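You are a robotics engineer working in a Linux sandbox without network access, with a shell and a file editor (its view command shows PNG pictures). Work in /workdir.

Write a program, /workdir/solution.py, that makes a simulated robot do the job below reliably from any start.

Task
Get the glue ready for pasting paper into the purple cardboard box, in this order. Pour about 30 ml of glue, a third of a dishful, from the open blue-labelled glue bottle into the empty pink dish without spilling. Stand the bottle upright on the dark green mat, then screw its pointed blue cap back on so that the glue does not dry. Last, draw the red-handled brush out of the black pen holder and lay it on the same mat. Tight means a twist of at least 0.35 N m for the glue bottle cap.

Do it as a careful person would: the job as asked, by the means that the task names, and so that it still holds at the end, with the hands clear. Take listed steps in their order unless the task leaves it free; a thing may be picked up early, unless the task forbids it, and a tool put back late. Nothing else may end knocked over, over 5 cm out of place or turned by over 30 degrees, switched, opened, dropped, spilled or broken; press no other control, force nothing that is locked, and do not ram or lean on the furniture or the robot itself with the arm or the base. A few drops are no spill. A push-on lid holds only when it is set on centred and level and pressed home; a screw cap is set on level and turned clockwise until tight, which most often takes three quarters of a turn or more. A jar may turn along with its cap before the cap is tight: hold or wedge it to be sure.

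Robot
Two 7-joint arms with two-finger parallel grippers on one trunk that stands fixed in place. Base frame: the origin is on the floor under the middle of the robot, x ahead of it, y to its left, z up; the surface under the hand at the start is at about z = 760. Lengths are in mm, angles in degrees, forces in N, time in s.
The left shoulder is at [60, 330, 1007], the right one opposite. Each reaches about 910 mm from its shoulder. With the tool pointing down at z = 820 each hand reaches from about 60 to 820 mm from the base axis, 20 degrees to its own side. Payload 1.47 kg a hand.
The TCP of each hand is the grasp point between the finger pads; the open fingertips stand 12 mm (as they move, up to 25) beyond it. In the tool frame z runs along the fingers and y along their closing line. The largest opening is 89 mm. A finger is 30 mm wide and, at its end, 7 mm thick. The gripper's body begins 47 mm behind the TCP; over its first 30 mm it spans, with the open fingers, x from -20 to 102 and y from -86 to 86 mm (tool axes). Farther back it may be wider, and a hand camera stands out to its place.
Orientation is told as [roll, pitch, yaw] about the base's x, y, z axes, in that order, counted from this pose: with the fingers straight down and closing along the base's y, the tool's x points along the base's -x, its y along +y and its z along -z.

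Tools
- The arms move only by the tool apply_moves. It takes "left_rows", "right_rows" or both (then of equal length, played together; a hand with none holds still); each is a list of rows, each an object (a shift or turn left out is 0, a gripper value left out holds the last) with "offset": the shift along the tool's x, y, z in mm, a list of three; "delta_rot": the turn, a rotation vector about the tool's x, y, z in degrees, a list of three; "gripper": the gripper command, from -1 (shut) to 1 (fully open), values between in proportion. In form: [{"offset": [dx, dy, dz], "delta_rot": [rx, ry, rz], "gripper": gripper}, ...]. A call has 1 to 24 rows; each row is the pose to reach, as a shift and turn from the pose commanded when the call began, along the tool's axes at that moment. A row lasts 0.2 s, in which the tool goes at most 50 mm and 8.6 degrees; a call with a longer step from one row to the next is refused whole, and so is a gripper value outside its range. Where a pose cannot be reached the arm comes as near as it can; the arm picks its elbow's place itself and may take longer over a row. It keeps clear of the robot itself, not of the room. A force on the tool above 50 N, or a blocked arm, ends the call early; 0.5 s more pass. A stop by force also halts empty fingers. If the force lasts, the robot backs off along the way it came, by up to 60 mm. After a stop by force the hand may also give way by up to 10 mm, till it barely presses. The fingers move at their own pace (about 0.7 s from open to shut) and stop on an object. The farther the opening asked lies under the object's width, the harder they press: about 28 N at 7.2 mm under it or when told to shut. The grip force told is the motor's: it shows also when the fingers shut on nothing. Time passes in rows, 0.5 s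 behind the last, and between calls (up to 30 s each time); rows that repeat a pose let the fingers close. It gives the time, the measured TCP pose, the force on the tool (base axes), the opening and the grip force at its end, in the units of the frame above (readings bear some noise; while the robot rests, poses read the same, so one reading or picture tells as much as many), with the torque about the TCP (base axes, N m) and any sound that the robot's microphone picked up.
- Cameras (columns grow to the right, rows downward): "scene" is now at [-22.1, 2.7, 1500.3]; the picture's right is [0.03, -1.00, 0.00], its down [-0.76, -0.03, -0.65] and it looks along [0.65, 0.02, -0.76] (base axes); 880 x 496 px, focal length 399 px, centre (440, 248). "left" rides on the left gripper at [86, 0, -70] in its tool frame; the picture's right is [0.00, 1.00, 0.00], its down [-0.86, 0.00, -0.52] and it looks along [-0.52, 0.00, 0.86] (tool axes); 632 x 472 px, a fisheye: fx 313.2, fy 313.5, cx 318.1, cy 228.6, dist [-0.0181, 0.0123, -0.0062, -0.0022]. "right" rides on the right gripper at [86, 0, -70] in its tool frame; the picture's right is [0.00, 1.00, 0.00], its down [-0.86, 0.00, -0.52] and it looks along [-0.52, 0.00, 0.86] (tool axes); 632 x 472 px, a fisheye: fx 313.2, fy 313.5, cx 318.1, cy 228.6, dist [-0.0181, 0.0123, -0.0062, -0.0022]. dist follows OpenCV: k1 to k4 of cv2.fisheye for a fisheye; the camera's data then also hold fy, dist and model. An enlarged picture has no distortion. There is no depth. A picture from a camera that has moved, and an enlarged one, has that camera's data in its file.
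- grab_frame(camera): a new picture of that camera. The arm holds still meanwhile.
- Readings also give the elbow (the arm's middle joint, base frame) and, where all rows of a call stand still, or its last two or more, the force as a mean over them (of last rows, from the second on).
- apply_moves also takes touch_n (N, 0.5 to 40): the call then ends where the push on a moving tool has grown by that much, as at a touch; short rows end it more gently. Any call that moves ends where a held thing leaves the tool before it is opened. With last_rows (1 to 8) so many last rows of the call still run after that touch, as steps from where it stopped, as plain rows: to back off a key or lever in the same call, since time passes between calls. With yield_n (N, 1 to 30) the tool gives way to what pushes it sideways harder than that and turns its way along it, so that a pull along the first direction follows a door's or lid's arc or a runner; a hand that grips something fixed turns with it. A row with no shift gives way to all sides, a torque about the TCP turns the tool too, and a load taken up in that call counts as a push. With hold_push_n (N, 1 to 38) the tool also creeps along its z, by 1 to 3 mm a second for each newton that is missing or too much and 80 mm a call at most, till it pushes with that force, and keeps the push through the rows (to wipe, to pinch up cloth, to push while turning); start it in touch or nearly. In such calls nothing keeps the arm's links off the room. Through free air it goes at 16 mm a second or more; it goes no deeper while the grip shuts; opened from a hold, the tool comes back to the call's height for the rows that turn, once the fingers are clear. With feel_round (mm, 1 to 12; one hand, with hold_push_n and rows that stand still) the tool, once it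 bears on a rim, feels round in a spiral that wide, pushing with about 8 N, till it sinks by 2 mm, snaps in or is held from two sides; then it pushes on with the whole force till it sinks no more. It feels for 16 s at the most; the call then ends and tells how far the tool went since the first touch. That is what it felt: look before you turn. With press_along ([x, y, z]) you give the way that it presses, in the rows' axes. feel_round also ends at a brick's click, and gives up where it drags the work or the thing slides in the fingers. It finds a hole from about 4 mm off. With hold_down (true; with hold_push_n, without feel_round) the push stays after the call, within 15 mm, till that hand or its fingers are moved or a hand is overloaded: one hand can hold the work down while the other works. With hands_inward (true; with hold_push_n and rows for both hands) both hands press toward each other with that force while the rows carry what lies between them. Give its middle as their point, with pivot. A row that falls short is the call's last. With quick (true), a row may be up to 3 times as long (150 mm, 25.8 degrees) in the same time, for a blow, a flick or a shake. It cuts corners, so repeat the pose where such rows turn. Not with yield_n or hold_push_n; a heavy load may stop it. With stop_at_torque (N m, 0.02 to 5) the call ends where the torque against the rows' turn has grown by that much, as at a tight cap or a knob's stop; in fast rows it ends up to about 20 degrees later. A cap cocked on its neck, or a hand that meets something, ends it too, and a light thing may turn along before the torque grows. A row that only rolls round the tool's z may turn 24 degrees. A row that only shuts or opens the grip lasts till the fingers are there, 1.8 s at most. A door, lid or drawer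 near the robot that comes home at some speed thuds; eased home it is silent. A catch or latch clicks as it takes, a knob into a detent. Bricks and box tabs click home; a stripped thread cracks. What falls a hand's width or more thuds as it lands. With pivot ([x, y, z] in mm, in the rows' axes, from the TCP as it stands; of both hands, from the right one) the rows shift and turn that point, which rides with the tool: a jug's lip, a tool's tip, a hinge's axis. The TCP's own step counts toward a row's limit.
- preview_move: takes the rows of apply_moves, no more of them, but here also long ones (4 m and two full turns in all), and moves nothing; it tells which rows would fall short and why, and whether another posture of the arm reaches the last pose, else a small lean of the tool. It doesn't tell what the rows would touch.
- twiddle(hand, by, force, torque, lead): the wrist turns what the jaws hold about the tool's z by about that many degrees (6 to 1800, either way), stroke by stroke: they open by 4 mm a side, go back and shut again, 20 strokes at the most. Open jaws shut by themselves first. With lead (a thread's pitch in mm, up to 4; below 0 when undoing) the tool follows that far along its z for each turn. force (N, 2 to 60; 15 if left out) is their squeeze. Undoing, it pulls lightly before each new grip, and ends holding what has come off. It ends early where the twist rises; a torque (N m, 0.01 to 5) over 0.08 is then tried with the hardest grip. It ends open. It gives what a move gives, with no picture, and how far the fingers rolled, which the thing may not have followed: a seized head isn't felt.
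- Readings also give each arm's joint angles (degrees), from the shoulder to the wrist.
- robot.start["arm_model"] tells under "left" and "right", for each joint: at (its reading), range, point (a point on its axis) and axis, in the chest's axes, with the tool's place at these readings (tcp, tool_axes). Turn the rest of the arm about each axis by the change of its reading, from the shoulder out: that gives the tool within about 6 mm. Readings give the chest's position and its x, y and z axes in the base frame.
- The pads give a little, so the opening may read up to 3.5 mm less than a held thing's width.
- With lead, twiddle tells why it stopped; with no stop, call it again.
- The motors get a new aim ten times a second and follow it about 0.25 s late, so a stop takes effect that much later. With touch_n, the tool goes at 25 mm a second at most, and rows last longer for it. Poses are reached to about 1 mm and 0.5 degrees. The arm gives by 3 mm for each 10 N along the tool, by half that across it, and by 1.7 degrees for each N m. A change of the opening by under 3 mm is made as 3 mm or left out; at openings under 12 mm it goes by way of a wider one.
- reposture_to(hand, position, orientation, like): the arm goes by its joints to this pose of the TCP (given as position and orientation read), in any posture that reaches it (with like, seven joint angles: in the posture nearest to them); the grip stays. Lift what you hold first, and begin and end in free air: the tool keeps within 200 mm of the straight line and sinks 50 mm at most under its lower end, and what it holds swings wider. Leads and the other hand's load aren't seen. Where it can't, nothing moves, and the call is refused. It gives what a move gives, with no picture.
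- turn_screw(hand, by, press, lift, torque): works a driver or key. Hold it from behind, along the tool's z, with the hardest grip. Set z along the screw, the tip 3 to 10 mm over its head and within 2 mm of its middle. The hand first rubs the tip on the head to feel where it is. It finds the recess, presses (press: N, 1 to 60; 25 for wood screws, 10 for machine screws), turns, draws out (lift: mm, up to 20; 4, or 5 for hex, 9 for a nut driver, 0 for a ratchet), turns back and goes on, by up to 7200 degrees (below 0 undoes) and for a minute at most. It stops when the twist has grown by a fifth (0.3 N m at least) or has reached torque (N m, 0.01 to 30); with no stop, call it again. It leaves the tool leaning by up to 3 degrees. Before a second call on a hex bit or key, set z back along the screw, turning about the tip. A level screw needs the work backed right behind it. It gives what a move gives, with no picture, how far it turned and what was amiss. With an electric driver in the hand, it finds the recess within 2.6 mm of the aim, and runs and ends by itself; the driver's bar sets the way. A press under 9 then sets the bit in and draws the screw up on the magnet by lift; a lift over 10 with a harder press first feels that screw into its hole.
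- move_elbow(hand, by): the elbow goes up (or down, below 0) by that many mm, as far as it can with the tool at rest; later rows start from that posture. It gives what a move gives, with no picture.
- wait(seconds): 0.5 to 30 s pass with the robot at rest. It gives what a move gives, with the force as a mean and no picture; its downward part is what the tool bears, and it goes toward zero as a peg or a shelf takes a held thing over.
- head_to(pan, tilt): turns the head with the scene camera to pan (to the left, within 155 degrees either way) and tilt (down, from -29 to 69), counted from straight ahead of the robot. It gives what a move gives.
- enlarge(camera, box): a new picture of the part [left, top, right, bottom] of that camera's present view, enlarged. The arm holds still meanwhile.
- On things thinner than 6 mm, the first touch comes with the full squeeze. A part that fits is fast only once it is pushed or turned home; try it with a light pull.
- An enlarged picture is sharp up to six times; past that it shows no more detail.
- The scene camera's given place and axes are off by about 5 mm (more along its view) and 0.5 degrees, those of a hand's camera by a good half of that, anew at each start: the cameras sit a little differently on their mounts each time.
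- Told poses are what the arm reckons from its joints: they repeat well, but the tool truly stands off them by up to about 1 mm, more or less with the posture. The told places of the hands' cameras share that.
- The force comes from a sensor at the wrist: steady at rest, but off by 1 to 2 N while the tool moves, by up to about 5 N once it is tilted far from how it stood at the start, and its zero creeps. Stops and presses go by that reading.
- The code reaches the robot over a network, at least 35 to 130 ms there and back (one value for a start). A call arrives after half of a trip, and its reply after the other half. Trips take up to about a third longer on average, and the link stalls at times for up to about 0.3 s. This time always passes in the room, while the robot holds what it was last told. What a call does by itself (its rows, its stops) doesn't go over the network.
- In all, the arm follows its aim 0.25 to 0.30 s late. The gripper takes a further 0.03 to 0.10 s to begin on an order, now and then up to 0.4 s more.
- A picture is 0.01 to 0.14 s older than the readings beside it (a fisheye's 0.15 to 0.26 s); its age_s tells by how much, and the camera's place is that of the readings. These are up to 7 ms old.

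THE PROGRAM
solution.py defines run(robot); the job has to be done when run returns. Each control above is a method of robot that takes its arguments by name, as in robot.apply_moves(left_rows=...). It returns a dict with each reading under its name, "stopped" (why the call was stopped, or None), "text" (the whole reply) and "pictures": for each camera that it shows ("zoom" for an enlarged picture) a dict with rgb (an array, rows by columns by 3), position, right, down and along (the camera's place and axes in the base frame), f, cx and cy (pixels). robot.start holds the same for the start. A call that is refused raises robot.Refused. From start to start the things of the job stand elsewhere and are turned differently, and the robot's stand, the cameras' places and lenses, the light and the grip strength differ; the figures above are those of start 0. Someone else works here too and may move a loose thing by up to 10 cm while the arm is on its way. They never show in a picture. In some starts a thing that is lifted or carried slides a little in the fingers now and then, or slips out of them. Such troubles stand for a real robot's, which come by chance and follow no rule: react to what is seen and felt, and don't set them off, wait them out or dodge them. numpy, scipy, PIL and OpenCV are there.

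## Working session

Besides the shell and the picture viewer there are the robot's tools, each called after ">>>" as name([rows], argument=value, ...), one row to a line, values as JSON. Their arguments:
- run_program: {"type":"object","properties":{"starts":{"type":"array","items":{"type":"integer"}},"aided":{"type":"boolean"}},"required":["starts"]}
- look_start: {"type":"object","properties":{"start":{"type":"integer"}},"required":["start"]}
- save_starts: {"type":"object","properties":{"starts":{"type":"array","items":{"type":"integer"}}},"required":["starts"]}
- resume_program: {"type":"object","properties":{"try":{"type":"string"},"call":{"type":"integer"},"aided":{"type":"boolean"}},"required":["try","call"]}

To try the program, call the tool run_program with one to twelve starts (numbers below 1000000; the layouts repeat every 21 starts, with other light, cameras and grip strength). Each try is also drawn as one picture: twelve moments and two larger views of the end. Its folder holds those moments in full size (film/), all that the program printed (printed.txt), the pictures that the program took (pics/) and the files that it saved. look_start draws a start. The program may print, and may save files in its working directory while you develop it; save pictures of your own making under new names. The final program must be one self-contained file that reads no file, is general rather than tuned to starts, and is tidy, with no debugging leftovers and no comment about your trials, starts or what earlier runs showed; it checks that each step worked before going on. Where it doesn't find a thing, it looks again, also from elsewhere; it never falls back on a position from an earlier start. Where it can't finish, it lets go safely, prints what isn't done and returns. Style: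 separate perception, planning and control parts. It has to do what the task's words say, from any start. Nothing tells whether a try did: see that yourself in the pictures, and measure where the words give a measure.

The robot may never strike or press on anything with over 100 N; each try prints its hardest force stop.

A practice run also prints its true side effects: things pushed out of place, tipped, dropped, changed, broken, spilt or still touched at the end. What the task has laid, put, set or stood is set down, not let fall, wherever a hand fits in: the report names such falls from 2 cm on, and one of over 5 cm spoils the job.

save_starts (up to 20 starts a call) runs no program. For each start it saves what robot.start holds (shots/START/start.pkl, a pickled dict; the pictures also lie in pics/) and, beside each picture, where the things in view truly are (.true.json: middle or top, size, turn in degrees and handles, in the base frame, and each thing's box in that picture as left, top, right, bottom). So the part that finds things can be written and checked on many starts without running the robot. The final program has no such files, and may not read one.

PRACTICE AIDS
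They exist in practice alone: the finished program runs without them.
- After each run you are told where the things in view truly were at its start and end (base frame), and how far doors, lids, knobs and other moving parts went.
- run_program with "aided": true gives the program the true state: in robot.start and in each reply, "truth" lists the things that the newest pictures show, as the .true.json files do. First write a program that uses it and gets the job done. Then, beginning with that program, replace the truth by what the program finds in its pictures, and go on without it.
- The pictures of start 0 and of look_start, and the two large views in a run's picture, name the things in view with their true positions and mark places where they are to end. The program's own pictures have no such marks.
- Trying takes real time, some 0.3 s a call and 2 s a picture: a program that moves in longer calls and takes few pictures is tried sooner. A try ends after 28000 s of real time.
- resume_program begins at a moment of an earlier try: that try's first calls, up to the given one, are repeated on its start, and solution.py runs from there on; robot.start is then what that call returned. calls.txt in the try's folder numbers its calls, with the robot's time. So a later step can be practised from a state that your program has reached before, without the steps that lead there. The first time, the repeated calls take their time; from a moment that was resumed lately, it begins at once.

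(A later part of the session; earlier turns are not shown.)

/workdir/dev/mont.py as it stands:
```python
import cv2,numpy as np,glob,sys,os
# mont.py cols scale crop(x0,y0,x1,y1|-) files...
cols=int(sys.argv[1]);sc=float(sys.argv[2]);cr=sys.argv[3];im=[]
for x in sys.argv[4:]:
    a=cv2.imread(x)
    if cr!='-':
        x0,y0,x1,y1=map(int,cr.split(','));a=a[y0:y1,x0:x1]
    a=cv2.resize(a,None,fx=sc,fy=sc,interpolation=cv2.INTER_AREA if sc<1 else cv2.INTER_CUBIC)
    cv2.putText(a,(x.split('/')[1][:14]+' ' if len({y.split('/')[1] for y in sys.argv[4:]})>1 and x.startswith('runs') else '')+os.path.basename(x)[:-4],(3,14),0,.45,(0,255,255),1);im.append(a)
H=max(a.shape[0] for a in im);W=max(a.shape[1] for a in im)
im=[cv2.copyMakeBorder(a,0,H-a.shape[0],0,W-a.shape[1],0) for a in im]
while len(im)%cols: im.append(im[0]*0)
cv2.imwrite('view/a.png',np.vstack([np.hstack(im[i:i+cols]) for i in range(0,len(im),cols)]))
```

>>> run_program(starts=[0,1,2,3,4,5,6,7,8,9,10,11], aided=true)

```text
start 0: the program ran to its end; ended at 6 s after 8 calls; force stops 0; side effects: none; picture: runs/012_start0/film.png
truly, at the start (base frame, mm): glue bottle middle [530.0, 39.0, 834.0], turned -81.0 degrees; mixing dish middle [304.0, 167.0, 777.0], turned -107.0 degrees; craft mat middle [779.0, 186.0, 764.0], turned -90.0 degrees; glue brush middle [816.0, -207.0, 851.0], turned 0.0 degrees; alcohol bottle cap middle [510.0, -290.0, 863.0], turned -100.0 degrees; glue bottle cap middle [380.0, -130.0, 781.0], turned -90.0 degrees; bow middle [489.0, -112.0, 765.0], turned -95.0 degrees; alcohol bottle middle [510.0, -290.0, 814.0], turned -100.0 degrees; stirring stick middle [490.0, 260.0, 761.0], turned -93.0 degrees; lime paint cap middle [604.0, -177.0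, 806.0], turned 140.0 degrees; white paint cap middle [632.0, -179.0, 824.0], turned 130.0 degrees; pen middle [559.0, -214.0, 763.0], turned 164.0 degrees; burnisher middle [555.0, 253.0, 764.0], turned -86.0 degrees; paint bottle middle [604.0, -177.0, 784.0], turned 140.0 degrees; paint bottle middle [632.0, -179.0, 793.0], turned 130.0 degrees; foam strip middle [614.0, 237.0, 761.0], turned 84.0 degrees
truly, at the end (base frame, mm): glue bottle middle [530.0, 39.0, 834.0], turned -81.0 degrees; mixing dish middle [304.0, 167.0, 777.0], turned -107.0 degrees; craft mat middle [779.0, 186.0, 764.0], turned -90.0 degrees; glue brush middle [816.0, -207.0, 851.0], turned 0.0 degrees; cardboard scrap middle [270.0, -450.0, 762.0], turned -65.0 degrees; alcohol bottle cap middle [510.0, -290.0, 863.0], turned -100.0 degrees; alcohol bottle middle [510.0, -290.0, 814.0], turned -100.0 degrees; lid panel middle [544.0, 550.0, 762.0], turned -90.0 degrees; glue gun cord middle [539.0, -612.0, 765.0]
['alcohol bottle', 'alcohol bottle cap', 'bow', 'burnisher', 'cardboard offcut', 'cardboard scrap', 'craft mat', 'foam strip', 'glue bottle', 'glue bottle cap', 'glue brush', 'glue gun cord', 'lid panel', 'lime paint cap', 'mixing dish', 'paint bottle', 'pen', 'rolled paper', 'stirring stick', 'white paint cap']

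start 1: the program ran to its end; ended at 7 s after 8 calls; force stops 0; side effects: none; picture: runs/012_start1/film.png
truly, at the start (base frame, mm): glue bottle middle [421.0, 162.0, 834.0], turned -20.0 degrees; mixing dish middle [369.0, 6.0, 777.0], turned -10.0 degrees; craft mat middle [779.0, 186.0, 764.0], turned -90.0 degrees; glue brush middle [816.0, -207.0, 851.0], turned 0.0 degrees; alcohol bottle cap middle [510.0, -290.0, 863.0], turned -100.0 degrees; glue bottle cap middle [380.0, -130.0, 781.0], turned -90.0 degrees; bow middle [489.0, -112.0, 765.0], turned -95.0 degrees; stirring stick middle [490.0, 260.0, 761.0], turned -93.0 degrees; alcohol bottle middle [510.0, -290.0, 814.0], turned -100.0 degrees; lime paint cap middle [604.0, -177.0, 806.0], turned 140.0 degrees; white paint cap middle [632.0, -179.0, 824.0], turned 130.0 degrees; burnisher middle [555.0, 253.0, 764.0], turned -86.0 degrees; paint bottle middle [604.0, -177.0, 784.0], turned 140.0 degrees; pen middle [559.0, -214.0, 763.0], turned 164.0 degrees; paint bottle middle [632.0, -179.0, 793.0], turned 130.0 degrees
truly, at the end (base frame, mm): glue bottle middle [421.0, 162.0, 834.0], turned -20.0 degrees; mixing dish middle [369.0, 6.0, 777.0], turned -10.0 degrees; craft mat middle [779.0, 186.0, 764.0], turned -90.0 degrees; glue brush middle [816.0, -207.0, 851.0], turned 0.0 degrees; cardboard scrap middle [270.0, -450.0, 762.0], turned -65.0 degrees; alcohol bottle cap middle [510.0, -290.0, 863.0], turned -100.0 degrees; alcohol bottle middle [510.0, -290.0, 814.0], turned -100.0 degrees; lid panel middle [544.0, 550.0, 762.0], turned -90.0 degrees; glue gun cord middle [539.0, -612.0, 765.0]
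['alcohol bottle', 'alcohol bottle cap', 'bow', 'burnisher', 'cardboard scrap', 'craft mat', 'glue bottle', 'glue bottle cap', 'glue brush', 'glue gun cord', 'lid panel', 'lime paint cap', 'mixing dish', 'paint bottle', 'pen', 'stirring stick', 'white paint cap']

start 2: the program ran to its end; ended at 11 s after 8 calls; force stops 0; side effects: none; picture: runs/012_start2/film.png
truly, at the start (base frame, mm): glue bottle middle [344.0, -155.0, 834.0], turned 75.0 degrees; mixing dish middle [240.0, 110.0, 777.0], turned 158.0 degrees; craft mat middle [779.0, 87.0, 764.0], turned -90.0 degrees; glue brush middle [816.0, -306.0, 851.0], turned 0.0 degrees; alcohol bottle cap middle [510.0, -390.0, 863.0], turned -100.0 degrees; alcohol bottle middle [510.0, -390.0, 814.0], turned -100.0 degrees; glue bottle cap middle [380.0, -230.0, 781.0], turned -90.0 degrees; lime paint cap middle [604.0, -277.0, 806.0], turned 140.0 degrees; white paint cap middle [632.0, -279.0, 824.0], turned 130.0 degrees; pen middle [559.0, -314.0, 763.0], turned 164.0 degrees; stirring stick middle [490.0, 160.0, 761.0], turned -93.0 degrees; bow middle [489.0, -212.0, 765.0], turned -95.0 degrees; paint bottle middle [604.0, -277.0, 784.0], turned 140.0 degrees; burnisher middle [555.0, 153.0, 764.0], turned -86.0 degrees; paint bottle middle [632.0, -279.0, 793.0], turned 130.0 degrees; plastic palette middle [652.0, -327.0, 761.0], turned -90.0 degrees
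truly, at the end (base frame, mm): glue bottle middle [344.0, -155.0, 834.0], turned 75.0 degrees; mixing dish middle [240.0, 110.0, 777.0], turned 158.0 degrees; craft mat middle [779.0, 87.0, 764.0], turned -90.0 degrees; glue brush middle [816.0, -306.0, 851.0], turned 0.0 degrees; alcohol bottle cap middle [510.0, -390.0, 863.0], turned -100.0 degrees; cardboard scrap middle [270.0, -550.0, 762.0], turned -65.0 degrees; alcohol bottle middle [510.0, -390.0, 814.0], turned -100.0 degrees; glue bottle cap middle [380.0, -230.0, 781.0], turned -90.0 degrees; lid panel middle [544.0, 450.0, 762.0], turned -90.0 degrees
['alcohol bottle', 'alcohol bottle cap', 'bow', 'burnisher', 'cardboard scrap', 'craft mat', 'glitter glue tube', 'glue bottle', 'glue bottle cap', 'glue brush', 'lid panel', 'lime paint cap', 'mixing dish', 'paint bottle', 'pen', 'plastic palette', 'stirring stick', 'white paint cap']

start 3: the program ran to its end; ended at 5 s after 8 calls; force stops 0; side effects: none; picture: runs/012_start3/film.png
truly, at the start (base frame, mm): glue bottle middle [298.0, -124.0, 834.0], turned 86.0 degrees; mixing dish middle [338.0, 7.0, 777.0], turned -15.0 degrees; craft mat middle [779.0, 86.0, 764.0], turned -90.0 degrees; glue brush middle [816.0, -307.0, 851.0], turned 0.0 degrees; alcohol bottle cap middle [510.0, -390.0, 863.0], turned -100.0 degrees; glue bottle cap middle [380.0, -230.0, 781.0], turned -90.0 degrees; alcohol bottle middle [510.0, -390.0, 814.0], turned -100.0 degrees; lime paint cap middle [604.0, -277.0, 806.0], turned 140.0 degrees; bow middle [489.0, -212.0, 765.0], turned -95.0 degrees; white paint cap middle [632.0, -279.0, 824.0], turned 130.0 degrees; pen middle [559.0, -314.0, 763.0], turned 164.0 degrees; paint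 bottle middle [604.0, -277.0, 784.0], turned 140.0 degrees; paint bottle middle [632.0, -279.0, 793.0], turned 130.0 degrees; cardboard offcut middle [649.0, -209.0, 761.0], turned -90.0 degrees; rolled paper middle [672.0, -210.0, 781.0], its own corners [[756.0, -168.0, 793.0], [755.0, -223.0, 790.0], [595.0, -263.0, 787.0], [601.0, -224.0, 801.0]], 26% lying open; plastic palette middle [652.0, -327.0, 761.0], turned -90.0 degrees
truly, at the end (base frame, mm): glue bottle middle [298.0, -124.0, 834.0], turned 86.0 degrees; mixing dish middle [338.0, 7.0, 777.0], turned -15.0 degrees; craft mat middle [779.0, 86.0, 764.0], turned -90.0 degrees; glue brush middle [816.0, -307.0, 851.0], turned 0.0 degrees; alcohol bottle cap middle [510.0, -390.0, 863.0], turned -100.0 degrees; cardboard scrap middle [270.0, -550.0, 762.0], turned -65.0 degrees; alcohol bottle middle [510.0, -390.0, 814.0], turned -100.0 degrees; glue bottle cap middle [380.0, -230.0, 781.0], turned -90.0 degrees; lid panel middle [544.0, 450.0, 762.0], turned -90.0 degrees
['alcohol bottle', 'alcohol bottle cap', 'bow', 'cardboard offcut', 'cardboard scrap', 'craft mat', 'glue bottle', 'glue bottle cap', 'glue brush', 'lid panel', 'lime paint cap', 'mixing dish', 'paint bottle', 'pen', 'plastic palette', 'rolled paper', 'white paint cap']

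start 4: the program ran to its end; ended at 6 s after 8 calls; force stops 0; side effects: none; picture: runs/012_start4/film.png
truly, at the start (base frame, mm): glue bottle middle [530.0, 72.0, 834.0], turned 7.0 degrees; mixing dish middle [345.0, 93.0, 777.0], turned 54.0 degrees; craft mat middle [779.0, 186.0, 764.0], turned -90.0 degrees; glue brush middle [816.0, -207.0, 851.0], turned 0.0 degrees; alcohol bottle cap middle [510.0, -290.0, 863.0], turned -100.0 degrees; glue bottle cap middle [380.0, -130.0, 781.0], turned -90.0 degrees; stirring stick middle [490.0, 260.0, 761.0], turned -93.0 degrees; bow middle [489.0, -112.0, 765.0], turned -95.0 degrees; alcohol bottle middle [510.0, -290.0, 814.0], turned -100.0 degrees; lime paint cap middle [604.0, -177.0, 806.0], turned 140.0 degrees; burnisher middle [555.0, 253.0, 764.0], turned -86.0 degrees; white paint cap middle [632.0, -179.0, 824.0], turned 130.0 degrees; pen middle [559.0, -214.0, 763.0], turned 164.0 degrees; paint bottle middle [604.0, -177.0, 784.0], turned 140.0 degrees; foam strip middle [614.0, 237.0, 761.0], turned 84.0 degrees; paint bottle middle [632.0, -179.0, 793.0], turned 130.0 degrees
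truly, at the end (base frame, mm): glue bottle middle [530.0, 72.0, 834.0], turned 7.0 degrees; mixing dish middle [345.0, 93.0, 777.0], turned 54.0 degrees; craft mat middle [779.0, 186.0, 764.0], turned -90.0 degrees; glue brush middle [816.0, -207.0, 851.0], turned 0.0 degrees; cardboard scrap middle [270.0, -450.0, 762.0], turned -65.0 degrees; alcohol bottle cap middle [510.0, -290.0, 863.0], turned -100.0 degrees; alcohol bottle middle [510.0, -290.0, 814.0], turned -100.0 degrees; lid panel middle [544.0, 550.0, 762.0], turned -90.0 degrees; glue gun cord middle [539.0, -612.0, 765.0]
['alcohol bottle', 'alcohol bottle cap', 'bow', 'burnisher', 'cardboard offcut', 'cardboard scrap', 'craft mat', 'foam strip', 'glue bottle', 'glue bottle cap', 'glue brush', 'glue gun cord', 'lid panel', 'lime paint cap', 'mixing dish', 'paint bottle', 'pen', 'rolled paper', 'stirring stick', 'white paint cap']

start 5: the program ran to its end; ended at 5 s after 8 calls; force stops 0; side effects: none; picture: runs/012_start5/film.png
truly, at the start (base frame, mm): glue bottle middle [459.0, 71.0, 834.0], turned -128.0 degrees; mixing dish middle [402.0, 230.0, 777.0], turned -3.0 degrees; craft mat middle [829.0, 136.0, 764.0], turned -90.0 degrees; glue brush middle [866.0, -257.0, 851.0], turned 0.0 degrees; glue bottle cap middle [430.0, -180.0, 781.0], turned -90.0 degrees; alcohol bottle cap middle [560.0, -340.0, 863.0], turned -100.0 degrees; bow middle [539.0, -162.0, 765.0], turned -95.0 degrees; stirring stick middle [540.0, 210.0, 761.0], turned -93.0 degrees; alcohol bottle middle [560.0, -340.0, 814.0], turned -100.0 degrees; burnisher middle [605.0, 203.0, 764.0], turned -86.0 degrees; lime paint cap middle [654.0, -227.0, 806.0], turned 140.0 degrees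; white paint cap middle [682.0, -229.0, 824.0], turned 130.0 degrees; pen middle [609.0, -264.0, 763.0], turned 164.0 degrees; paint bottle middle [654.0, -227.0, 784.0], turned 140.0 degrees
truly, at the end (base frame, mm): glue bottle middle [459.0, 71.0, 834.0], turned -128.0 degrees; mixing dish middle [402.0, 230.0, 777.0], turned -3.0 degrees; craft mat middle [829.0, 136.0, 764.0], turned -90.0 degrees; glue brush middle [866.0, -257.0, 851.0], turned 0.0 degrees; cardboard scrap middle [320.0, -500.0, 762.0], turned -65.0 degrees; alcohol bottle cap middle [560.0, -340.0, 863.0], turned -100.0 degrees; alcohol bottle middle [560.0, -340.0, 814.0], turned -100.0 degrees
['alcohol bottle', 'alcohol bottle cap', 'bow', 'burnisher', 'cardboard scrap', 'craft mat', 'glue bottle', 'glue bottle cap', 'glue brush', 'lime paint cap', 'mixing dish', 'paint bottle', 'pen', 'stirring stick', 'white paint cap']

start 6: the program ran to its end; ended at 6 s after 8 calls; force stops 0; side effects: none; picture: runs/012_start6/film.png
truly, at the start (base frame, mm): glue bottle middle [291.0, -107.0, 834.0], turned -26.0 degrees; mixing dish middle [358.0, 81.0, 777.0], turned -120.0 degrees; craft mat middle [779.0, 136.0, 764.0], turned -90.0 degrees; glue brush middle [816.0, -257.0, 851.0], turned 0.0 degrees; alcohol bottle cap middle [510.0, -340.0, 863.0], turned -100.0 degrees; glue bottle cap middle [380.0, -180.0, 781.0], turned -90.0 degrees; alcohol bottle middle [510.0, -340.0, 814.0], turned -100.0 degrees; bow middle [489.0, -162.0, 765.0], turned -95.0 degrees; lime paint cap middle [604.0, -227.0, 806.0], turned 140.0 degrees; white paint cap middle [632.0, -229.0, 824.0], turned 130.0 degrees; pen middle [559.0, -264.0, 763.0], turned 164.0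 degrees; paint bottle middle [604.0, -227.0, 784.0], turned 140.0 degrees; paint bottle middle [632.0, -229.0, 793.0], turned 130.0 degrees; cardboard offcut middle [649.0, -159.0, 761.0], turned -90.0 degrees; stirring stick middle [490.0, 210.0, 761.0], turned -93.0 degrees; rolled paper middle [672.0, -160.0, 781.0], its own corners [[756.0, -118.0, 793.0], [755.0, -173.0, 790.0], [595.0, -213.0, 787.0], [601.0, -174.0, 801.0]], 26% lying open
truly, at the end (base frame, mm): glue bottle middle [291.0, -107.0, 834.0], turned -26.0 degrees; mixing dish middle [358.0, 81.0, 777.0], turned -120.0 degrees; craft mat middle [779.0, 136.0, 764.0], turned -90.0 degrees; glue brush middle [816.0, -257.0, 851.0], turned 0.0 degrees; alcohol bottle cap middle [510.0, -340.0, 863.0], turned -100.0 degrees; cardboard scrap middle [270.0, -500.0, 762.0], turned -65.0 degrees; alcohol bottle middle [510.0, -340.0, 814.0], turned -100.0 degrees; lid panel middle [544.0, 500.0, 762.0], turned -90.0 degrees
['alcohol bottle', 'alcohol bottle cap', 'bow', 'cardboard offcut', 'cardboard scrap', 'craft mat', 'glue bottle', 'glue bottle cap', 'glue brush', 'lid panel', 'lime paint cap', 'mixing dish', 'paint bottle', 'pen', 'plastic palette', 'rolled paper', 'stirring stick', 'white paint cap']

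start 7: the program ran to its end; ended at 4 s after 8 calls; force stops 0; side effects: none; picture: runs/012_start7/film.png
truly, at the start (base frame, mm): glue bottle middle [560.0, 40.0, 834.0], turned 33.0 degrees; mixing dish middle [463.0, 258.0, 777.0], turned 64.0 degrees; craft mat middle [829.0, 186.0, 764.0], turned -90.0 degrees; glue brush middle [866.0, -207.0, 851.0], turned 0.0 degrees; alcohol bottle cap middle [560.0, -290.0, 863.0], turned -100.0 degrees; glue bottle cap middle [430.0, -130.0, 781.0], turned -90.0 degrees; alcohol bottle middle [560.0, -290.0, 814.0], turned -100.0 degrees; bow middle [539.0, -112.0, 765.0], turned -95.0 degrees; lime paint cap middle [654.0, -177.0, 806.0], turned 140.0 degrees; white paint cap middle [682.0, -179.0, 824.0], turned 130.0 degrees; pen middle [609.0, -214.0, 763.0], turned 164.0 degrees; paint bottle middle [654.0, -177.0, 784.0], turned 140.0 degrees; paint bottle middle [682.0, -179.0, 793.0], turned 130.0 degrees; cardboard offcut middle [699.0, -109.0, 761.0], turned -90.0 degrees; plastic palette middle [702.0, -227.0, 761.0], turned -90.0 degrees; rolled paper middle [722.0, -110.0, 781.0], its own corners [[806.0, -68.0, 793.0], [805.0, -123.0, 790.0], [645.0, -163.0, 787.0], [651.0, -124.0, 801.0]], 26% lying open
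truly, at the end (base frame, mm): glue bottle middle [560.0, 40.0, 834.0], turned 33.0 degrees; mixing dish middle [463.0, 258.0, 777.0], turned 64.0 degrees; craft mat middle [829.0, 186.0, 764.0], turned -90.0 degrees; glue brush middle [866.0, -207.0, 851.0], turned 0.0 degrees; cardboard scrap middle [320.0, -450.0, 762.0], turned -65.0 degrees; alcohol bottle cap middle [560.0, -290.0, 863.0], turned -100.0 degrees
['alcohol bottle', 'alcohol bottle cap', 'bow', 'cardboard offcut', 'cardboard scrap', 'craft mat', 'glue bottle', 'glue bottle cap', 'glue brush', 'lime paint cap', 'mixing dish', 'paint bottle', 'pen', 'plastic palette', 'rolled paper', 'white paint cap']

start 8: the program ran to its end; ended at 10 s after 8 calls; force stops 0; side effects: none; picture: runs/012_start8/film.png
truly, at the start (base frame, mm): glue bottle middle [356.0, -182.0, 834.0], turned 170.0 degrees; mixing dish middle [304.0, 189.0, 777.0], turned -40.0 degrees; craft mat middle [829.0, 137.0, 764.0], turned -90.0 degrees; glue brush middle [866.0, -256.0, 851.0], turned 0.0 degrees; alcohol bottle cap middle [560.0, -340.0, 863.0], turned -100.0 degrees; alcohol bottle middle [560.0, -340.0, 814.0], turned -100.0 degrees; glue bottle cap middle [430.0, -180.0, 781.0], turned -90.0 degrees; pen middle [609.0, -264.0, 763.0], turned 164.0 degrees; cardboard scrap middle [320.0, -500.0, 762.0], turned -65.0 degrees; lime paint cap middle [654.0, -227.0, 806.0], turned 140.0 degrees; white paint cap middle [682.0, -229.0, 824.0], turned 130.0 degrees; bow middle [539.0, -162.0, 765.0], turned -95.0 degrees; paint bottle middle [654.0, -227.0, 784.0], turned 140.0 degrees; glue dish middle [650.0, -500.0, 777.0], turned -90.0 degrees; paint bottle middle [682.0, -229.0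, 793.0], turned 130.0 degrees; plastic palette middle [702.0, -277.0, 761.0], turned -90.0 degrees
truly, at the end (base frame, mm): glue bottle middle [356.0, -182.0, 834.0], turned 170.0 degrees; mixing dish middle [304.0, 189.0, 777.0], turned -40.0 degrees; craft mat middle [829.0, 137.0, 764.0], turned -90.0 degrees; glue brush middle [866.0, -256.0, 851.0], turned 0.0 degrees; cardboard scrap middle [320.0, -500.0, 762.0], turned -65.0 degrees; alcohol bottle cap middle [560.0, -340.0, 863.0], turned -100.0 degrees; alcohol bottle middle [560.0, -340.0, 814.0], turned -100.0 degrees
['alcohol bottle', 'alcohol bottle cap', 'bow', 'cardboard scrap', 'craft mat', 'glue bottle', 'glue bottle cap', 'glue brush', 'glue dish', 'lime paint cap', 'mixing dish', 'paint bottle', 'pen', 'plastic palette', 'white paint cap']

start 9: the program ran to its end; ended at 6 s after 8 calls; force stops 0; side effects: none; picture: runs/012_start9/film.png
truly, at the start (base frame, mm): glue bottle middle [547.0, -12.0, 834.0], turned -144.0 degrees; mixing dish middle [450.0, 193.0, 777.0], turned -47.0 degrees; craft mat middle [829.0, 137.0, 764.0], turned -90.0 degrees; glue brush middle [866.0, -256.0, 851.0], turned 0.0 degrees; glue bottle cap middle [430.0, -180.0, 781.0], turned -90.0 degrees; alcohol bottle cap middle [560.0, -340.0, 863.0], turned -100.0 degrees; bow middle [539.0, -162.0, 765.0], turned -95.0 degrees; alcohol bottle middle [560.0, -340.0, 814.0], turned -100.0 degrees; lime paint cap middle [654.0, -227.0, 806.0], turned 140.0 degrees; white paint cap middle [682.0, -229.0, 824.0], turned 130.0 degrees; pen middle [609.0, -264.0, 763.0], turned 164.0 degrees; stirring stick middle [540.0, 210.0, 761.0], turned -93.0 degrees; paint bottle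 middle [654.0, -227.0, 784.0], turned 140.0 degrees
truly, at the end (base frame, mm): glue bottle middle [547.0, -12.0, 834.0], turned -144.0 degrees; mixing dish middle [450.0, 193.0, 777.0], turned -47.0 degrees; craft mat middle [829.0, 137.0, 764.0], turned -90.0 degrees; glue brush middle [866.0, -256.0, 851.0], turned 0.0 degrees; cardboard scrap middle [320.0, -500.0, 762.0], turned -65.0 degrees; alcohol bottle cap middle [560.0, -340.0, 863.0], turned -100.0 degrees; alcohol bottle middle [560.0, -340.0, 814.0], turned -100.0 degrees
['alcohol bottle', 'alcohol bottle cap', 'bow', 'cardboard scrap', 'craft mat', 'glue bottle', 'glue bottle cap', 'glue brush', 'lime paint cap', 'mixing dish', 'paint bottle', 'pen', 'stirring stick', 'white paint cap']

start 10: the program ran to its end; ended at 11 s after 8 calls; force stops 0; side effects: none; picture: runs/012_start10/film.png
truly, at the start (base frame, mm): glue bottle middle [445.0, -259.0, 834.0], turned -164.0 degrees; mixing dish middle [318.0, 225.0, 777.0], turned 65.0 degrees; craft mat middle [779.0, 137.0, 764.0], turned -90.0 degrees; glue brush middle [816.0, -256.0, 851.0], turned 0.0 degrees; alcohol bottle cap middle [510.0, -340.0, 863.0], turned -100.0 degrees; alcohol bottle middle [510.0, -340.0, 814.0], turned -100.0 degrees; white paint cap middle [632.0, -229.0, 824.0], turned 130.0 degrees; lime paint cap middle [604.0, -227.0, 806.0], turned 140.0 degrees; pen middle [559.0, -264.0, 763.0], turned 164.0 degrees; paint bottle middle [604.0, -227.0, 784.0], turned 140.0 degrees; paint bottle middle [632.0, -229.0, 793.0], turned 130.0 degrees; glue bottle cap middle [380.0, -180.0, 781.0], turned -90.0 degrees; glue dish middle [600.0, -500.0, 777.0], turned -90.0 degrees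; bow middle [489.0, -162.0, 765.0], turned -95.0 degrees; plastic palette middle [652.0, -277.0, 761.0], turned -90.0 degrees; glitter glue tube middle [669.0, -266.0, 768.0], turned 71.0 degrees
truly, at the end (base frame, mm): glue bottle middle [445.0, -259.0, 834.0], turned -164.0 degrees; mixing dish middle [318.0, 225.0, 777.0], turned 65.0 degrees; craft mat middle [779.0, 137.0, 764.0], turned -90.0 degrees; glue brush middle [816.0, -256.0, 851.0], turned 0.0 degrees; alcohol bottle cap middle [510.0, -340.0, 863.0], turned -100.0 degrees; cardboard scrap middle [270.0, -500.0, 762.0], turned -65.0 degrees; alcohol bottle middle [510.0, -340.0, 814.0], turned -100.0 degrees; lid panel middle [544.0, 500.0, 762.0], turned -90.0 degrees
['alcohol bottle', 'alcohol bottle cap', 'bow', 'cardboard scrap', 'craft mat', 'glitter glue tube', 'glue bottle', 'glue bottle cap', 'glue brush', 'glue dish', 'lid panel', 'lime paint cap', 'mixing dish', 'paint bottle', 'pen', 'plastic palette', 'white paint cap']

start 11: the program ran to its end; ended at 7 s after 8 calls; force stops 0; side effects: none; picture: runs/012_start11/film.png
truly, at the start (base frame, mm): glue bottle middle [530.0, 45.0, 834.0], turned 129.0 degrees; mixing dish middle [360.0, -47.0, 777.0], turned -168.0 degrees; craft mat middle [779.0, 136.0, 764.0], turned -90.0 degrees; glue brush middle [816.0, -257.0, 851.0], turned 0.0 degrees; glue bottle cap middle [380.0, -180.0, 781.0], turned -90.0 degrees; alcohol bottle cap middle [510.0, -340.0, 863.0], turned -100.0 degrees; stirring stick middle [490.0, 210.0, 761.0], turned -93.0 degrees; burnisher middle [555.0, 203.0, 764.0], turned -86.0 degrees; bow middle [489.0, -162.0, 765.0], turned -95.0 degrees; alcohol bottle middle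 [510.0, -340.0, 814.0], turned -100.0 degrees; lime paint cap middle [604.0, -227.0, 806.0], turned 140.0 degrees; foam strip middle [614.0, 187.0, 761.0], turned 84.0 degrees; white paint cap middle [632.0, -229.0, 824.0], turned 130.0 degrees; pen middle [559.0, -264.0, 763.0], turned 164.0 degrees; paint bottle middle [604.0, -227.0, 784.0], turned 140.0 degrees; paint bottle middle [632.0, -229.0, 793.0], turned 130.0 degrees
truly, at the end (base frame, mm): glue bottle middle [530.0, 45.0, 834.0], turned 129.0 degrees; mixing dish middle [360.0, -47.0, 777.0], turned -168.0 degrees; craft mat middle [779.0, 136.0, 764.0], turned -90.0 degrees; glue brush middle [816.0, -257.0, 851.0], turned 0.0 degrees; alcohol bottle cap middle [510.0, -340.0, 863.0], turned -100.0 degrees; cardboard scrap middle [270.0, -500.0, 762.0], turned -65.0 degrees; alcohol bottle middle [510.0, -340.0, 814.0], turned -100.0 degrees; lid panel middle [544.0, 500.0, 762.0], turned -90.0 degrees
['alcohol bottle', 'alcohol bottle cap', 'bow', 'burnisher', 'cardboard offcut', 'cardboard scrap', 'craft mat', 'foam strip', 'glue bottle', 'glue bottle cap', 'glue brush', 'lid panel', 'lime paint cap', 'mixing dish', 'paint bottle', 'pen', 'stirring stick', 'white paint cap']
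```

>>> run_program(starts=[12,13,14,15,16,17,18,19,20], aided=true)

```text
start 12: the program ran to its end; ended at 5 s after 8 calls; force stops 0; side effects: none; picture: runs/013_start12/film.png
truly, at the start (base frame, mm): glue bottle middle [526.0, 16.0, 834.0], turned -123.0 degrees; mixing dish middle [369.0, 24.0, 777.0], turned 144.0 degrees; craft mat middle [829.0, 86.0, 764.0], turned -90.0 degrees; glue brush middle [866.0, -307.0, 851.0], turned 0.0 degrees; glue bottle cap middle [430.0, -230.0, 781.0], turned -90.0 degrees; alcohol bottle cap middle [560.0, -390.0, 863.0], turned -100.0 degrees; bow middle [539.0, -212.0, 765.0], turned -95.0 degrees; alcohol bottle middle [560.0, -390.0, 814.0], turned -100.0 degrees; lime paint cap middle [654.0, -277.0, 806.0], turned 140.0 degrees; pen middle [609.0, -314.0, 763.0], turned 164.0 degrees; white paint cap middle [682.0, -279.0, 824.0], turned 130.0 degrees; stirring stick middle [540.0, 160.0, 761.0], turned -93.0 degrees; paint bottle middle [654.0, -277.0, 784.0], turned 140.0 degrees; paint bottle middle [682.0, -279.0, 793.0], turned 130.0 degrees; burnisher middle [605.0, 153.0, 764.0], turned -86.0 degrees; cardboard offcut middle [699.0, -209.0, 761.0], turned -90.0 degrees
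truly, at the end (base frame, mm): glue bottle middle [526.0, 16.0, 834.0], turned -123.0 degrees; mixing dish middle [369.0, 24.0, 777.0], turned 144.0 degrees; craft mat middle [829.0, 86.0, 764.0], turned -90.0 degrees; glue brush middle [866.0, -307.0, 851.0], turned 0.0 degrees; cardboard scrap middle [320.0, -550.0, 762.0], turned -65.0 degrees; alcohol bottle cap middle [560.0, -390.0, 863.0], turned -100.0 degrees; alcohol bottle middle [560.0, -390.0, 814.0], turned -100.0 degrees; glue bottle cap middle [430.0, -230.0, 781.0], turned -90.0 degrees
['alcohol bottle', 'alcohol bottle cap', 'bow', 'burnisher', 'cardboard offcut', 'cardboard scrap', 'craft mat', 'glue bottle', 'glue bottle cap', 'glue brush', 'lime paint cap', 'mixing dish', 'paint bottle', 'pen', 'plastic palette', 'rolled paper', 'stirring stick', 'white paint cap']

start 13: the program ran to its end; ended at 5 s after 8 calls; force stops 0; side effects: none; picture: runs/013_start13/film.png
truly, at the start (base frame, mm): glue bottle middle [587.0, 4.0, 834.0], turned 155.0 degrees; mixing dish middle [327.0, -116.0, 777.0], turned -169.0 degrees; craft mat middle [829.0, 136.0, 764.0], turned -90.0 degrees; glue brush middle [866.0, -257.0, 851.0], turned 0.0 degrees; stirring stick middle [540.0, 210.0, 761.0], turned -93.0 degrees; burnisher middle [605.0, 203.0, 764.0], turned -86.0 degrees; foam strip middle [664.0, 187.0, 761.0], turned 84.0 degrees; alcohol bottle cap middle [560.0, -340.0, 863.0], turned -100.0 degrees; glue bottle cap middle [430.0, -180.0, 781.0], turned -90.0 degrees; bow middle [539.0, -162.0, 765.0], turned -95.0 degrees; alcohol bottle middle [560.0, -340.0, 814.0], turned -100.0 degrees
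truly, at the end (base frame, mm): glue bottle middle [587.0, 4.0, 834.0], turned 155.0 degrees; mixing dish middle [327.0, -116.0, 777.0], turned -169.0 degrees; craft mat middle [829.0, 136.0, 764.0], turned -90.0 degrees; glue brush middle [866.0, -257.0, 851.0], turned 0.0 degrees; cardboard scrap middle [320.0, -500.0, 762.0], turned -65.0 degrees; alcohol bottle cap middle [560.0, -340.0, 863.0], turned -100.0 degrees; alcohol bottle middle [560.0, -340.0, 814.0], turned -100.0 degrees
['alcohol bottle', 'alcohol bottle cap', 'bow', 'burnisher', 'cardboard scrap', 'craft mat', 'foam strip', 'glue bottle', 'glue bottle cap', 'glue brush', 'mixing dish', 'stirring stick']

start 14: the program ran to its end; ended at 5 s after 8 calls; force stops 0; side effects: none; picture: runs/013_start14/film.png
truly, at the start (base frame, mm): glue bottle middle [287.0, -83.0, 834.0], turned 6.0 degrees; mixing dish middle [321.0, 267.0, 777.0], turned 13.0 degrees; craft mat middle [779.0, 137.0, 764.0], turned -90.0 degrees; glue brush middle [816.0, -256.0, 851.0], turned 0.0 degrees; alcohol bottle cap middle [510.0, -340.0, 863.0], turned -100.0 degrees; stirring stick middle [490.0, 210.0, 761.0], turned -93.0 degrees; glue bottle cap middle [380.0, -180.0, 781.0], turned -90.0 degrees; burnisher middle [555.0, 203.0, 764.0], turned -86.0 degrees; bow middle [489.0, -162.0, 765.0], turned -95.0 degrees; alcohol bottle middle [510.0, -340.0, 814.0], turned -100.0 degrees; foam strip middle [614.0, 187.0, 761.0], turned 84.0 degrees; lime paint cap middle [604.0, -227.0, 806.0], turned 140.0 degrees; white paint cap middle [632.0, -229.0, 824.0], turned 130.0 degrees; pen middle [559.0, -264.0, 763.0], turned 164.0 degrees; paint bottle middle [604.0, -227.0, 784.0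], turned 140.0 degrees; paint bottle middle [632.0, -229.0, 793.0], turned 130.0 degrees
truly, at the end (base frame, mm): glue bottle middle [287.0, -83.0, 834.0], turned 6.0 degrees; mixing dish middle [321.0, 267.0, 777.0], turned 13.0 degrees; craft mat middle [779.0, 137.0, 764.0], turned -90.0 degrees; glue brush middle [816.0, -256.0, 851.0], turned 0.0 degrees; alcohol bottle cap middle [510.0, -340.0, 863.0], turned -100.0 degrees; cardboard scrap middle [270.0, -500.0, 762.0], turned -65.0 degrees; alcohol bottle middle [510.0, -340.0, 814.0], turned -100.0 degrees; lid panel middle [544.0, 500.0, 762.0], turned -90.0 degrees
['alcohol bottle', 'alcohol bottle cap', 'bow', 'burnisher', 'cardboard scrap', 'craft mat', 'foam strip', 'glue bottle', 'glue bottle cap', 'glue brush', 'lid panel', 'lime paint cap', 'mixing dish', 'paint bottle', 'pen', 'stirring stick', 'white paint cap']

start 15: the program ran to its end; ended at 6 s after 8 calls; force stops 0; side effects: none; picture: runs/013_start15/film.png
truly, at the start (base frame, mm): glue bottle middle [398.0, -35.0, 834.0], turned 103.0 degrees; mixing dish middle [358.0, 275.0, 777.0], turned 55.0 degrees; craft mat middle [779.0, 136.0, 764.0], turned -90.0 degrees; glue brush middle [816.0, -257.0, 851.0], turned 0.0 degrees; alcohol bottle cap middle [510.0, -340.0, 863.0], turned -100.0 degrees; glue bottle cap middle [380.0, -180.0, 781.0], turned -90.0 degrees; bow middle [489.0, -162.0, 765.0], turned -95.0 degrees; lime paint cap middle [604.0, -227.0, 806.0], turned 140.0 degrees; alcohol bottle middle [510.0, -340.0, 814.0], turned -100.0 degrees; white paint cap middle [632.0, -229.0, 824.0], turned 130.0 degrees; paint bottle middle [604.0, -227.0, 784.0], turned 140.0 degrees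; pen middle [559.0, -264.0, 763.0], turned 164.0 degrees; paint bottle middle [632.0, -229.0, 793.0], turned 130.0 degrees; cardboard offcut middle [649.0, -159.0, 761.0], turned -90.0 degrees; rolled paper middle [672.0, -160.0, 781.0], its own corners [[756.0, -118.0, 793.0], [755.0, -173.0, 790.0], [595.0, -213.0, 787.0], [601.0, -174.0, 801.0]], 26% lying open; plastic palette middle [652.0, -277.0, 761.0], turned -90.0 degrees
truly, at the end (base frame, mm): glue bottle middle [398.0, -35.0, 834.0], turned 103.0 degrees; mixing dish middle [358.0, 275.0, 777.0], turned 55.0 degrees; craft mat middle [779.0, 136.0, 764.0], turned -90.0 degrees; glue brush middle [816.0, -257.0, 851.0], turned 0.0 degrees; alcohol bottle cap middle [510.0, -340.0, 863.0], turned -100.0 degrees; cardboard scrap middle [270.0, -500.0, 762.0], turned -65.0 degrees; alcohol bottle middle [510.0, -340.0, 814.0], turned -100.0 degrees; lid panel middle [544.0, 500.0, 762.0], turned -90.0 degrees
['alcohol bottle', 'alcohol bottle cap', 'bow', 'cardboard offcut', 'cardboard scrap', 'craft mat', 'glue bottle', 'glue bottle cap', 'glue brush', 'lid panel', 'lime paint cap', 'mixing dish', 'paint bottle', 'pen', 'plastic palette', 'rolled paper', 'white paint cap']

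start 16: the program ran to its end; ended at 5 s after 8 calls; force stops 0; side effects: none; picture: runs/013_start16/film.png
truly, at the start (base frame, mm): glue bottle middle [410.0, 9.0, 834.0], turned 8.0 degrees; mixing dish middle [370.0, 146.0, 777.0], turned -109.0 degrees; craft mat middle [829.0, 186.0, 764.0], turned -90.0 degrees; glue brush middle [866.0, -207.0, 851.0], turned 0.0 degrees; alcohol bottle cap middle [560.0, -290.0, 863.0], turned -100.0 degrees; glue bottle cap middle [430.0, -130.0, 781.0], turned -90.0 degrees; alcohol bottle middle [560.0, -290.0, 814.0], turned -100.0 degrees; bow middle [539.0, -112.0, 765.0], turned -95.0 degrees; stirring stick middle [540.0, 260.0, 761.0], turned -93.0 degrees; lime paint cap middle [654.0, -177.0, 806.0], turned 140.0 degrees; pen middle [609.0, -214.0, 763.0], turned 164.0 degrees; white paint cap middle [682.0, -179.0, 824.0], turned 130.0 degrees; burnisher middle [605.0, 253.0, 764.0], turned -86.0 degrees; paint bottle middle [654.0, -177.0, 784.0], turned 140.0 degrees; paint bottle middle [682.0, -179.0, 793.0], turned 130.0 degrees; cardboard scrap middle [320.0, -450.0, 762.0], turned -65.0 degrees
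truly, at the end (base frame, mm): glue bottle middle [410.0, 9.0, 834.0], turned 8.0 degrees; mixing dish middle [370.0, 146.0, 777.0], turned -109.0 degrees; craft mat middle [829.0, 186.0, 764.0], turned -90.0 degrees; glue brush middle [866.0, -207.0, 851.0], turned 0.0 degrees; cardboard scrap middle [320.0, -450.0, 762.0], turned -65.0 degrees; alcohol bottle cap middle [560.0, -290.0, 863.0], turned -100.0 degrees; alcohol bottle middle [560.0, -290.0, 814.0], turned -100.0 degrees
['alcohol bottle', 'alcohol bottle cap', 'bow', 'burnisher', 'cardboard offcut', 'cardboard scrap', 'craft mat', 'glue bottle', 'glue bottle cap', 'glue brush', 'lime paint cap', 'mixing dish', 'paint bottle', 'pen', 'plastic palette', 'stirring stick', 'white paint cap']

start 17: the program ran to its end; ended at 5 s after 8 calls; force stops 0; side effects: none; picture: runs/013_start17/film.png
truly, at the start (base frame, mm): glue bottle middle [311.0, -28.0, 834.0], turned 86.0 degrees; mixing dish middle [422.0, 147.0, 777.0], turned 43.0 degrees; craft mat middle [779.0, 186.0, 764.0], turned -90.0 degrees; glue brush middle [816.0, -207.0, 851.0], turned 0.0 degrees; alcohol bottle cap middle [510.0, -290.0, 863.0], turned -100.0 degrees; alcohol bottle middle [510.0, -290.0, 814.0], turned -100.0 degrees; glue bottle cap middle [380.0, -130.0, 781.0], turned -90.0 degrees; lime paint cap middle [604.0, -177.0, 806.0], turned 140.0 degrees; bow middle [489.0, -112.0, 765.0], turned -95.0 degrees; white paint cap middle [632.0, -179.0, 824.0], turned 130.0 degrees; pen middle [559.0, -214.0, 763.0], turned 164.0 degrees; paint bottle middle [604.0, -177.0, 784.0], turned 140.0 degrees; paint bottle middle [632.0, -179.0, 793.0], turned 130.0 degrees; plastic palette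 middle [652.0, -227.0, 761.0], turned -90.0 degrees; glitter glue tube middle [668.0, -216.0, 768.0], turned 71.0 degrees; cardboard offcut middle [649.0, -109.0, 761.0], turned -90.0 degrees
truly, at the end (base frame, mm): glue bottle middle [311.0, -28.0, 834.0], turned 86.0 degrees; mixing dish middle [422.0, 147.0, 777.0], turned 43.0 degrees; craft mat middle [779.0, 186.0, 764.0], turned -90.0 degrees; glue brush middle [816.0, -207.0, 851.0], turned 0.0 degrees; cardboard scrap middle [270.0, -450.0, 762.0], turned -65.0 degrees; alcohol bottle cap middle [510.0, -290.0, 863.0], turned -100.0 degrees; alcohol bottle middle [510.0, -290.0, 814.0], turned -100.0 degrees; lid panel middle [544.0, 550.0, 762.0], turned -90.0 degrees; glue gun cord middle [539.0, -612.0, 765.0]
['alcohol bottle', 'alcohol bottle cap', 'bow', 'cardboard offcut', 'cardboard scrap', 'craft mat', 'glitter glue tube', 'glue bottle', 'glue bottle cap', 'glue brush', 'glue gun cord', 'lid panel', 'lime paint cap', 'mixing dish', 'paint bottle', 'pen', 'plastic palette', 'white paint cap']

start 18: the program ran to its end; ended at 11 s after 8 calls; force stops 0; side effects: none; picture: runs/013_start18/film.png
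truly, at the start (base frame, mm): glue bottle middle [311.0, -204.0, 834.0], turned -67.0 degrees; mixing dish middle [411.0, 193.0, 777.0], turned -67.0 degrees; craft mat middle [779.0, 87.0, 764.0], turned -90.0 degrees; glue brush middle [816.0, -306.0, 851.0], turned 0.0 degrees; alcohol bottle cap middle [510.0, -390.0, 863.0], turned -100.0 degrees; alcohol bottle middle [510.0, -390.0, 814.0], turned -100.0 degrees; lime paint cap middle [604.0, -277.0, 806.0], turned 140.0 degrees; white paint cap middle [632.0, -279.0, 824.0], turned 130.0 degrees; pen middle [559.0, -314.0, 763.0], turned 164.0 degrees; stirring stick middle [490.0, 160.0, 761.0], turned -93.0 degrees; paint bottle middle [604.0, -277.0, 784.0], turned 140.0 degrees; glue bottle cap middle [380.0, -230.0, 781.0], turned -90.0 degrees; paint bottle middle [632.0, -279.0, 793.0], turned 130.0 degrees; burnisher middle [555.0, 153.0, 764.0], turned -86.0 degrees; bow middle [489.0, -212.0, 765.0], turned -95.0 degrees; glue dish middle [600.0, -550.0, 777.0], turned -90.0 degrees
truly, at the end (base frame, mm): glue bottle middle [311.0, -204.0, 834.0], turned -67.0 degrees; mixing dish middle [411.0, 193.0, 777.0], turned -67.0 degrees; craft mat middle [779.0, 87.0, 764.0], turned -90.0 degrees; glue brush middle [816.0, -306.0, 851.0], turned 0.0 degrees; alcohol bottle cap middle [510.0, -390.0, 863.0], turned -100.0 degrees; cardboard scrap middle [270.0, -550.0, 762.0], turned -65.0 degrees; alcohol bottle middle [510.0, -390.0, 814.0], turned -100.0 degrees; glue bottle cap middle [380.0, -230.0, 781.0], turned -90.0 degrees; lid panel middle [544.0, 450.0, 762.0], turned -90.0 degrees
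['alcohol bottle', 'alcohol bottle cap', 'bow', 'burnisher', 'cardboard scrap', 'craft mat', 'glitter glue tube', 'glue bottle', 'glue bottle cap', 'glue brush', 'glue dish', 'lid panel', 'lime paint cap', 'mixing dish', 'paint bottle', 'pen', 'plastic palette', 'stirring stick', 'white paint cap']

start 19: the program ran to its end; ended at 5 s after 8 calls; force stops 0; side effects: none; picture: runs/013_start19/film.png
truly, at the start (base frame, mm): glue bottle middle [411.0, -95.0, 834.0], turned -113.0 degrees; mixing dish middle [283.0, 154.0, 777.0], turned -179.0 degrees; craft mat middle [779.0, 136.0, 764.0], turned -90.0 degrees; glue brush middle [816.0, -257.0, 851.0], turned 0.0 degrees; alcohol bottle cap middle [510.0, -340.0, 863.0], turned -100.0 degrees; alcohol bottle middle [510.0, -340.0, 814.0], turned -100.0 degrees; glue bottle cap middle [380.0, -180.0, 781.0], turned -90.0 degrees; bow middle [489.0, -162.0, 765.0], turned -95.0 degrees; lime paint cap middle [604.0, -227.0, 806.0], turned 140.0 degrees; white paint cap middle [632.0, -229.0, 824.0], turned 130.0 degrees; pen middle [559.0, -264.0, 763.0], turned 164.0 degrees; paint bottle middle [604.0, -227.0, 784.0], turned 140.0 degrees; paint bottle middle [632.0, -229.0, 793.0], turned 130.0 degrees; stirring stick middle [490.0, 210.0, 761.0], turned -93.0 degrees; burnisher middle [555.0, 203.0, 764.0], turned -86.0 degrees; plastic palette middle [652.0, -277.0, 761.0], turned -90.0 degrees
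truly, at the end (base frame, mm): glue bottle middle [411.0, -95.0, 834.0], turned -113.0 degrees; mixing dish middle [283.0, 154.0, 777.0], turned -179.0 degrees; craft mat middle [779.0, 136.0, 764.0], turned -90.0 degrees; glue brush middle [816.0, -257.0, 851.0], turned 0.0 degrees; alcohol bottle cap middle [510.0, -340.0, 863.0], turned -100.0 degrees; cardboard scrap middle [270.0, -500.0, 762.0], turned -65.0 degrees; alcohol bottle middle [510.0, -340.0, 814.0], turned -100.0 degrees; lid panel middle [544.0, 500.0, 762.0], turned -90.0 degrees
['alcohol bottle', 'alcohol bottle cap', 'bow', 'burnisher', 'cardboard offcut', 'cardboard scrap', 'craft mat', 'glue bottle', 'glue bottle cap', 'glue brush', 'lid panel', 'lime paint cap', 'mixing dish', 'paint bottle', 'pen', 'plastic palette', 'stirring stick', 'white paint cap']

start 20: the program ran to its end; ended at 5 s after 8 calls; force stops 0; side effects: none; picture: runs/013_start20/film.png
truly, at the start (base frame, mm): glue bottle middle [433.0, 61.0, 834.0], turned 174.0 degrees; mixing dish middle [329.0, 22.0, 777.0], turned -59.0 degrees; craft mat middle [779.0, 136.0, 764.0], turned -90.0 degrees; glue brush middle [816.0, -257.0, 851.0], turned 0.0 degrees; alcohol bottle cap middle [510.0, -340.0, 863.0], turned -100.0 degrees; glue bottle cap middle [380.0, -180.0, 781.0], turned -90.0 degrees; alcohol bottle middle [510.0, -340.0, 814.0], turned -100.0 degrees; bow middle [489.0, -162.0, 765.0], turned -95.0 degrees; lime paint cap middle [604.0, -227.0, 806.0], turned 140.0 degrees; white paint cap middle [632.0, -229.0, 824.0], turned 130.0 degrees; pen middle [559.0, -264.0, 763.0], turned 164.0 degrees; paint bottle middle [604.0, -227.0, 784.0], turned 140.0 degrees;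 paint bottle middle [632.0, -229.0, 793.0], turned 130.0 degrees; stirring stick middle [490.0, 210.0, 761.0], turned -93.0 degrees; cardboard offcut middle [649.0, -159.0, 761.0], turned -90.0 degrees; plastic palette middle [652.0, -277.0, 761.0], turned -90.0 degrees
truly, at the end (base frame, mm): glue bottle middle [433.0, 61.0, 834.0], turned 174.0 degrees; mixing dish middle [329.0, 22.0, 777.0], turned -59.0 degrees; craft mat middle [779.0, 136.0, 764.0], turned -90.0 degrees; glue brush middle [816.0, -257.0, 851.0], turned 0.0 degrees; alcohol bottle cap middle [510.0, -340.0, 863.0], turned -100.0 degrees; cardboard scrap middle [270.0, -500.0, 762.0], turned -65.0 degrees; alcohol bottle middle [510.0, -340.0, 814.0], turned -100.0 degrees; lid panel middle [544.0, 500.0, 762.0], turned -90.0 degrees
['alcohol bottle', 'alcohol bottle cap', 'bow', 'cardboard offcut', 'cardboard scrap', 'craft mat', 'glue bottle', 'glue bottle cap', 'glue brush', 'lid panel', 'lime paint cap', 'mixing dish', 'paint bottle', 'pen', 'plastic palette', 'rolled paper', 'stirring stick', 'white paint cap']
```

```bash
cd /workdir && ls runs/012_start8/pics && python3 dev/mont.py 3 1 180,60,700,440 runs/012_start{0,2,3,8,10,7}/pics/004_scene.png
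```

```text
000_left.json
000_left.png
000_right.json
000_right.png
000_scene.json
000_scene.png
005_scene.json
005_scene.png
006_zoom.json
006_zoom.png
007_zoom.json
007_zoom.png
008_zoom.json
008_zoom.png
009_zoom.json
009_zoom.png[ WARN:0@0.014] global loadsave.cpp:275 findDecoder imread_('runs/012_start0/pics/004_scene.png'): can't open/read file: check file path/integrity
Traceback (most recent call last):
  File "/workdir/dev/mont.py", line 7, in <module>
    x0,y0,x1,y1=map(int,cr.split(','));a=a[y0:y1,x0:x1]
                                         ~^^^^^^^^^^^^^
TypeError: 'NoneType' object is not subscriptable
```

View /workdir/view/a.png

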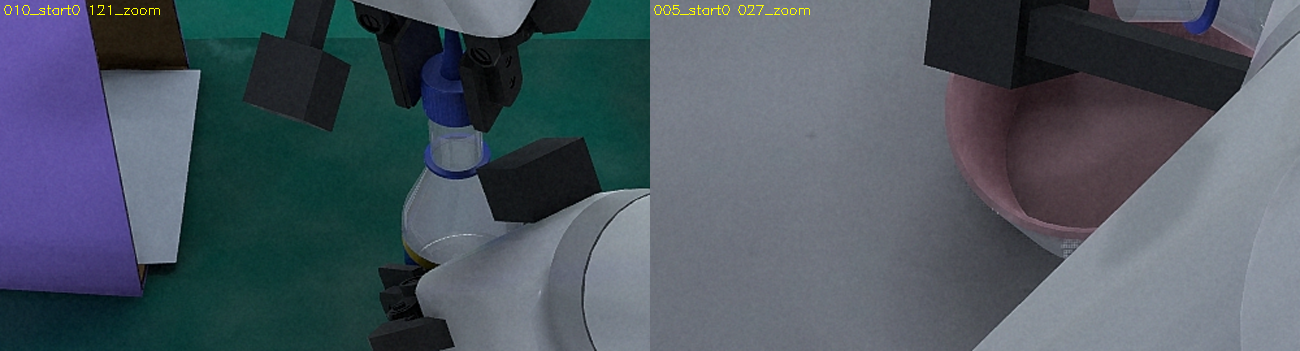

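```bash
cd /workdir && mkdir -p ov && for s in $(seq 0 20); do d=$(ls -d runs/01[23]_start$s); ln -sfn ../$d/pics ov/$s; done; python3 dev/mont.py 3 1 180,60,700,440 runs/012_start{0,2,3,8,10,7}/pics/005_scene.png; cat ov/0/005_scene.json
```

```text
{"position": [-24.5, 0.1, 1496.9], "right": [0.0012, -1.0, 0.0], "down": [-0.7864, -0.001, -0.6177], "along": [0.6177, 0.0008, -0.7864], "f": 398.6, "cx": 440.0, "cy": 248.0, "age_s": 0.103}[ WARN:0@0.058] global loadsave.cpp:275 findDecoder imread_('runs/012_start3/pics/005_scene.png'): can't open/read file: check file path/integrity
Traceback (most recent call last):
  File "/workdir/dev/mont.py", line 7, in <module>
    x0,y0,x1,y1=map(int,cr.split(','));a=a[y0:y1,x0:x1]
                                         ~^^^^^^^^^^^^^
TypeError: 'NoneType' object is not subscriptable
```

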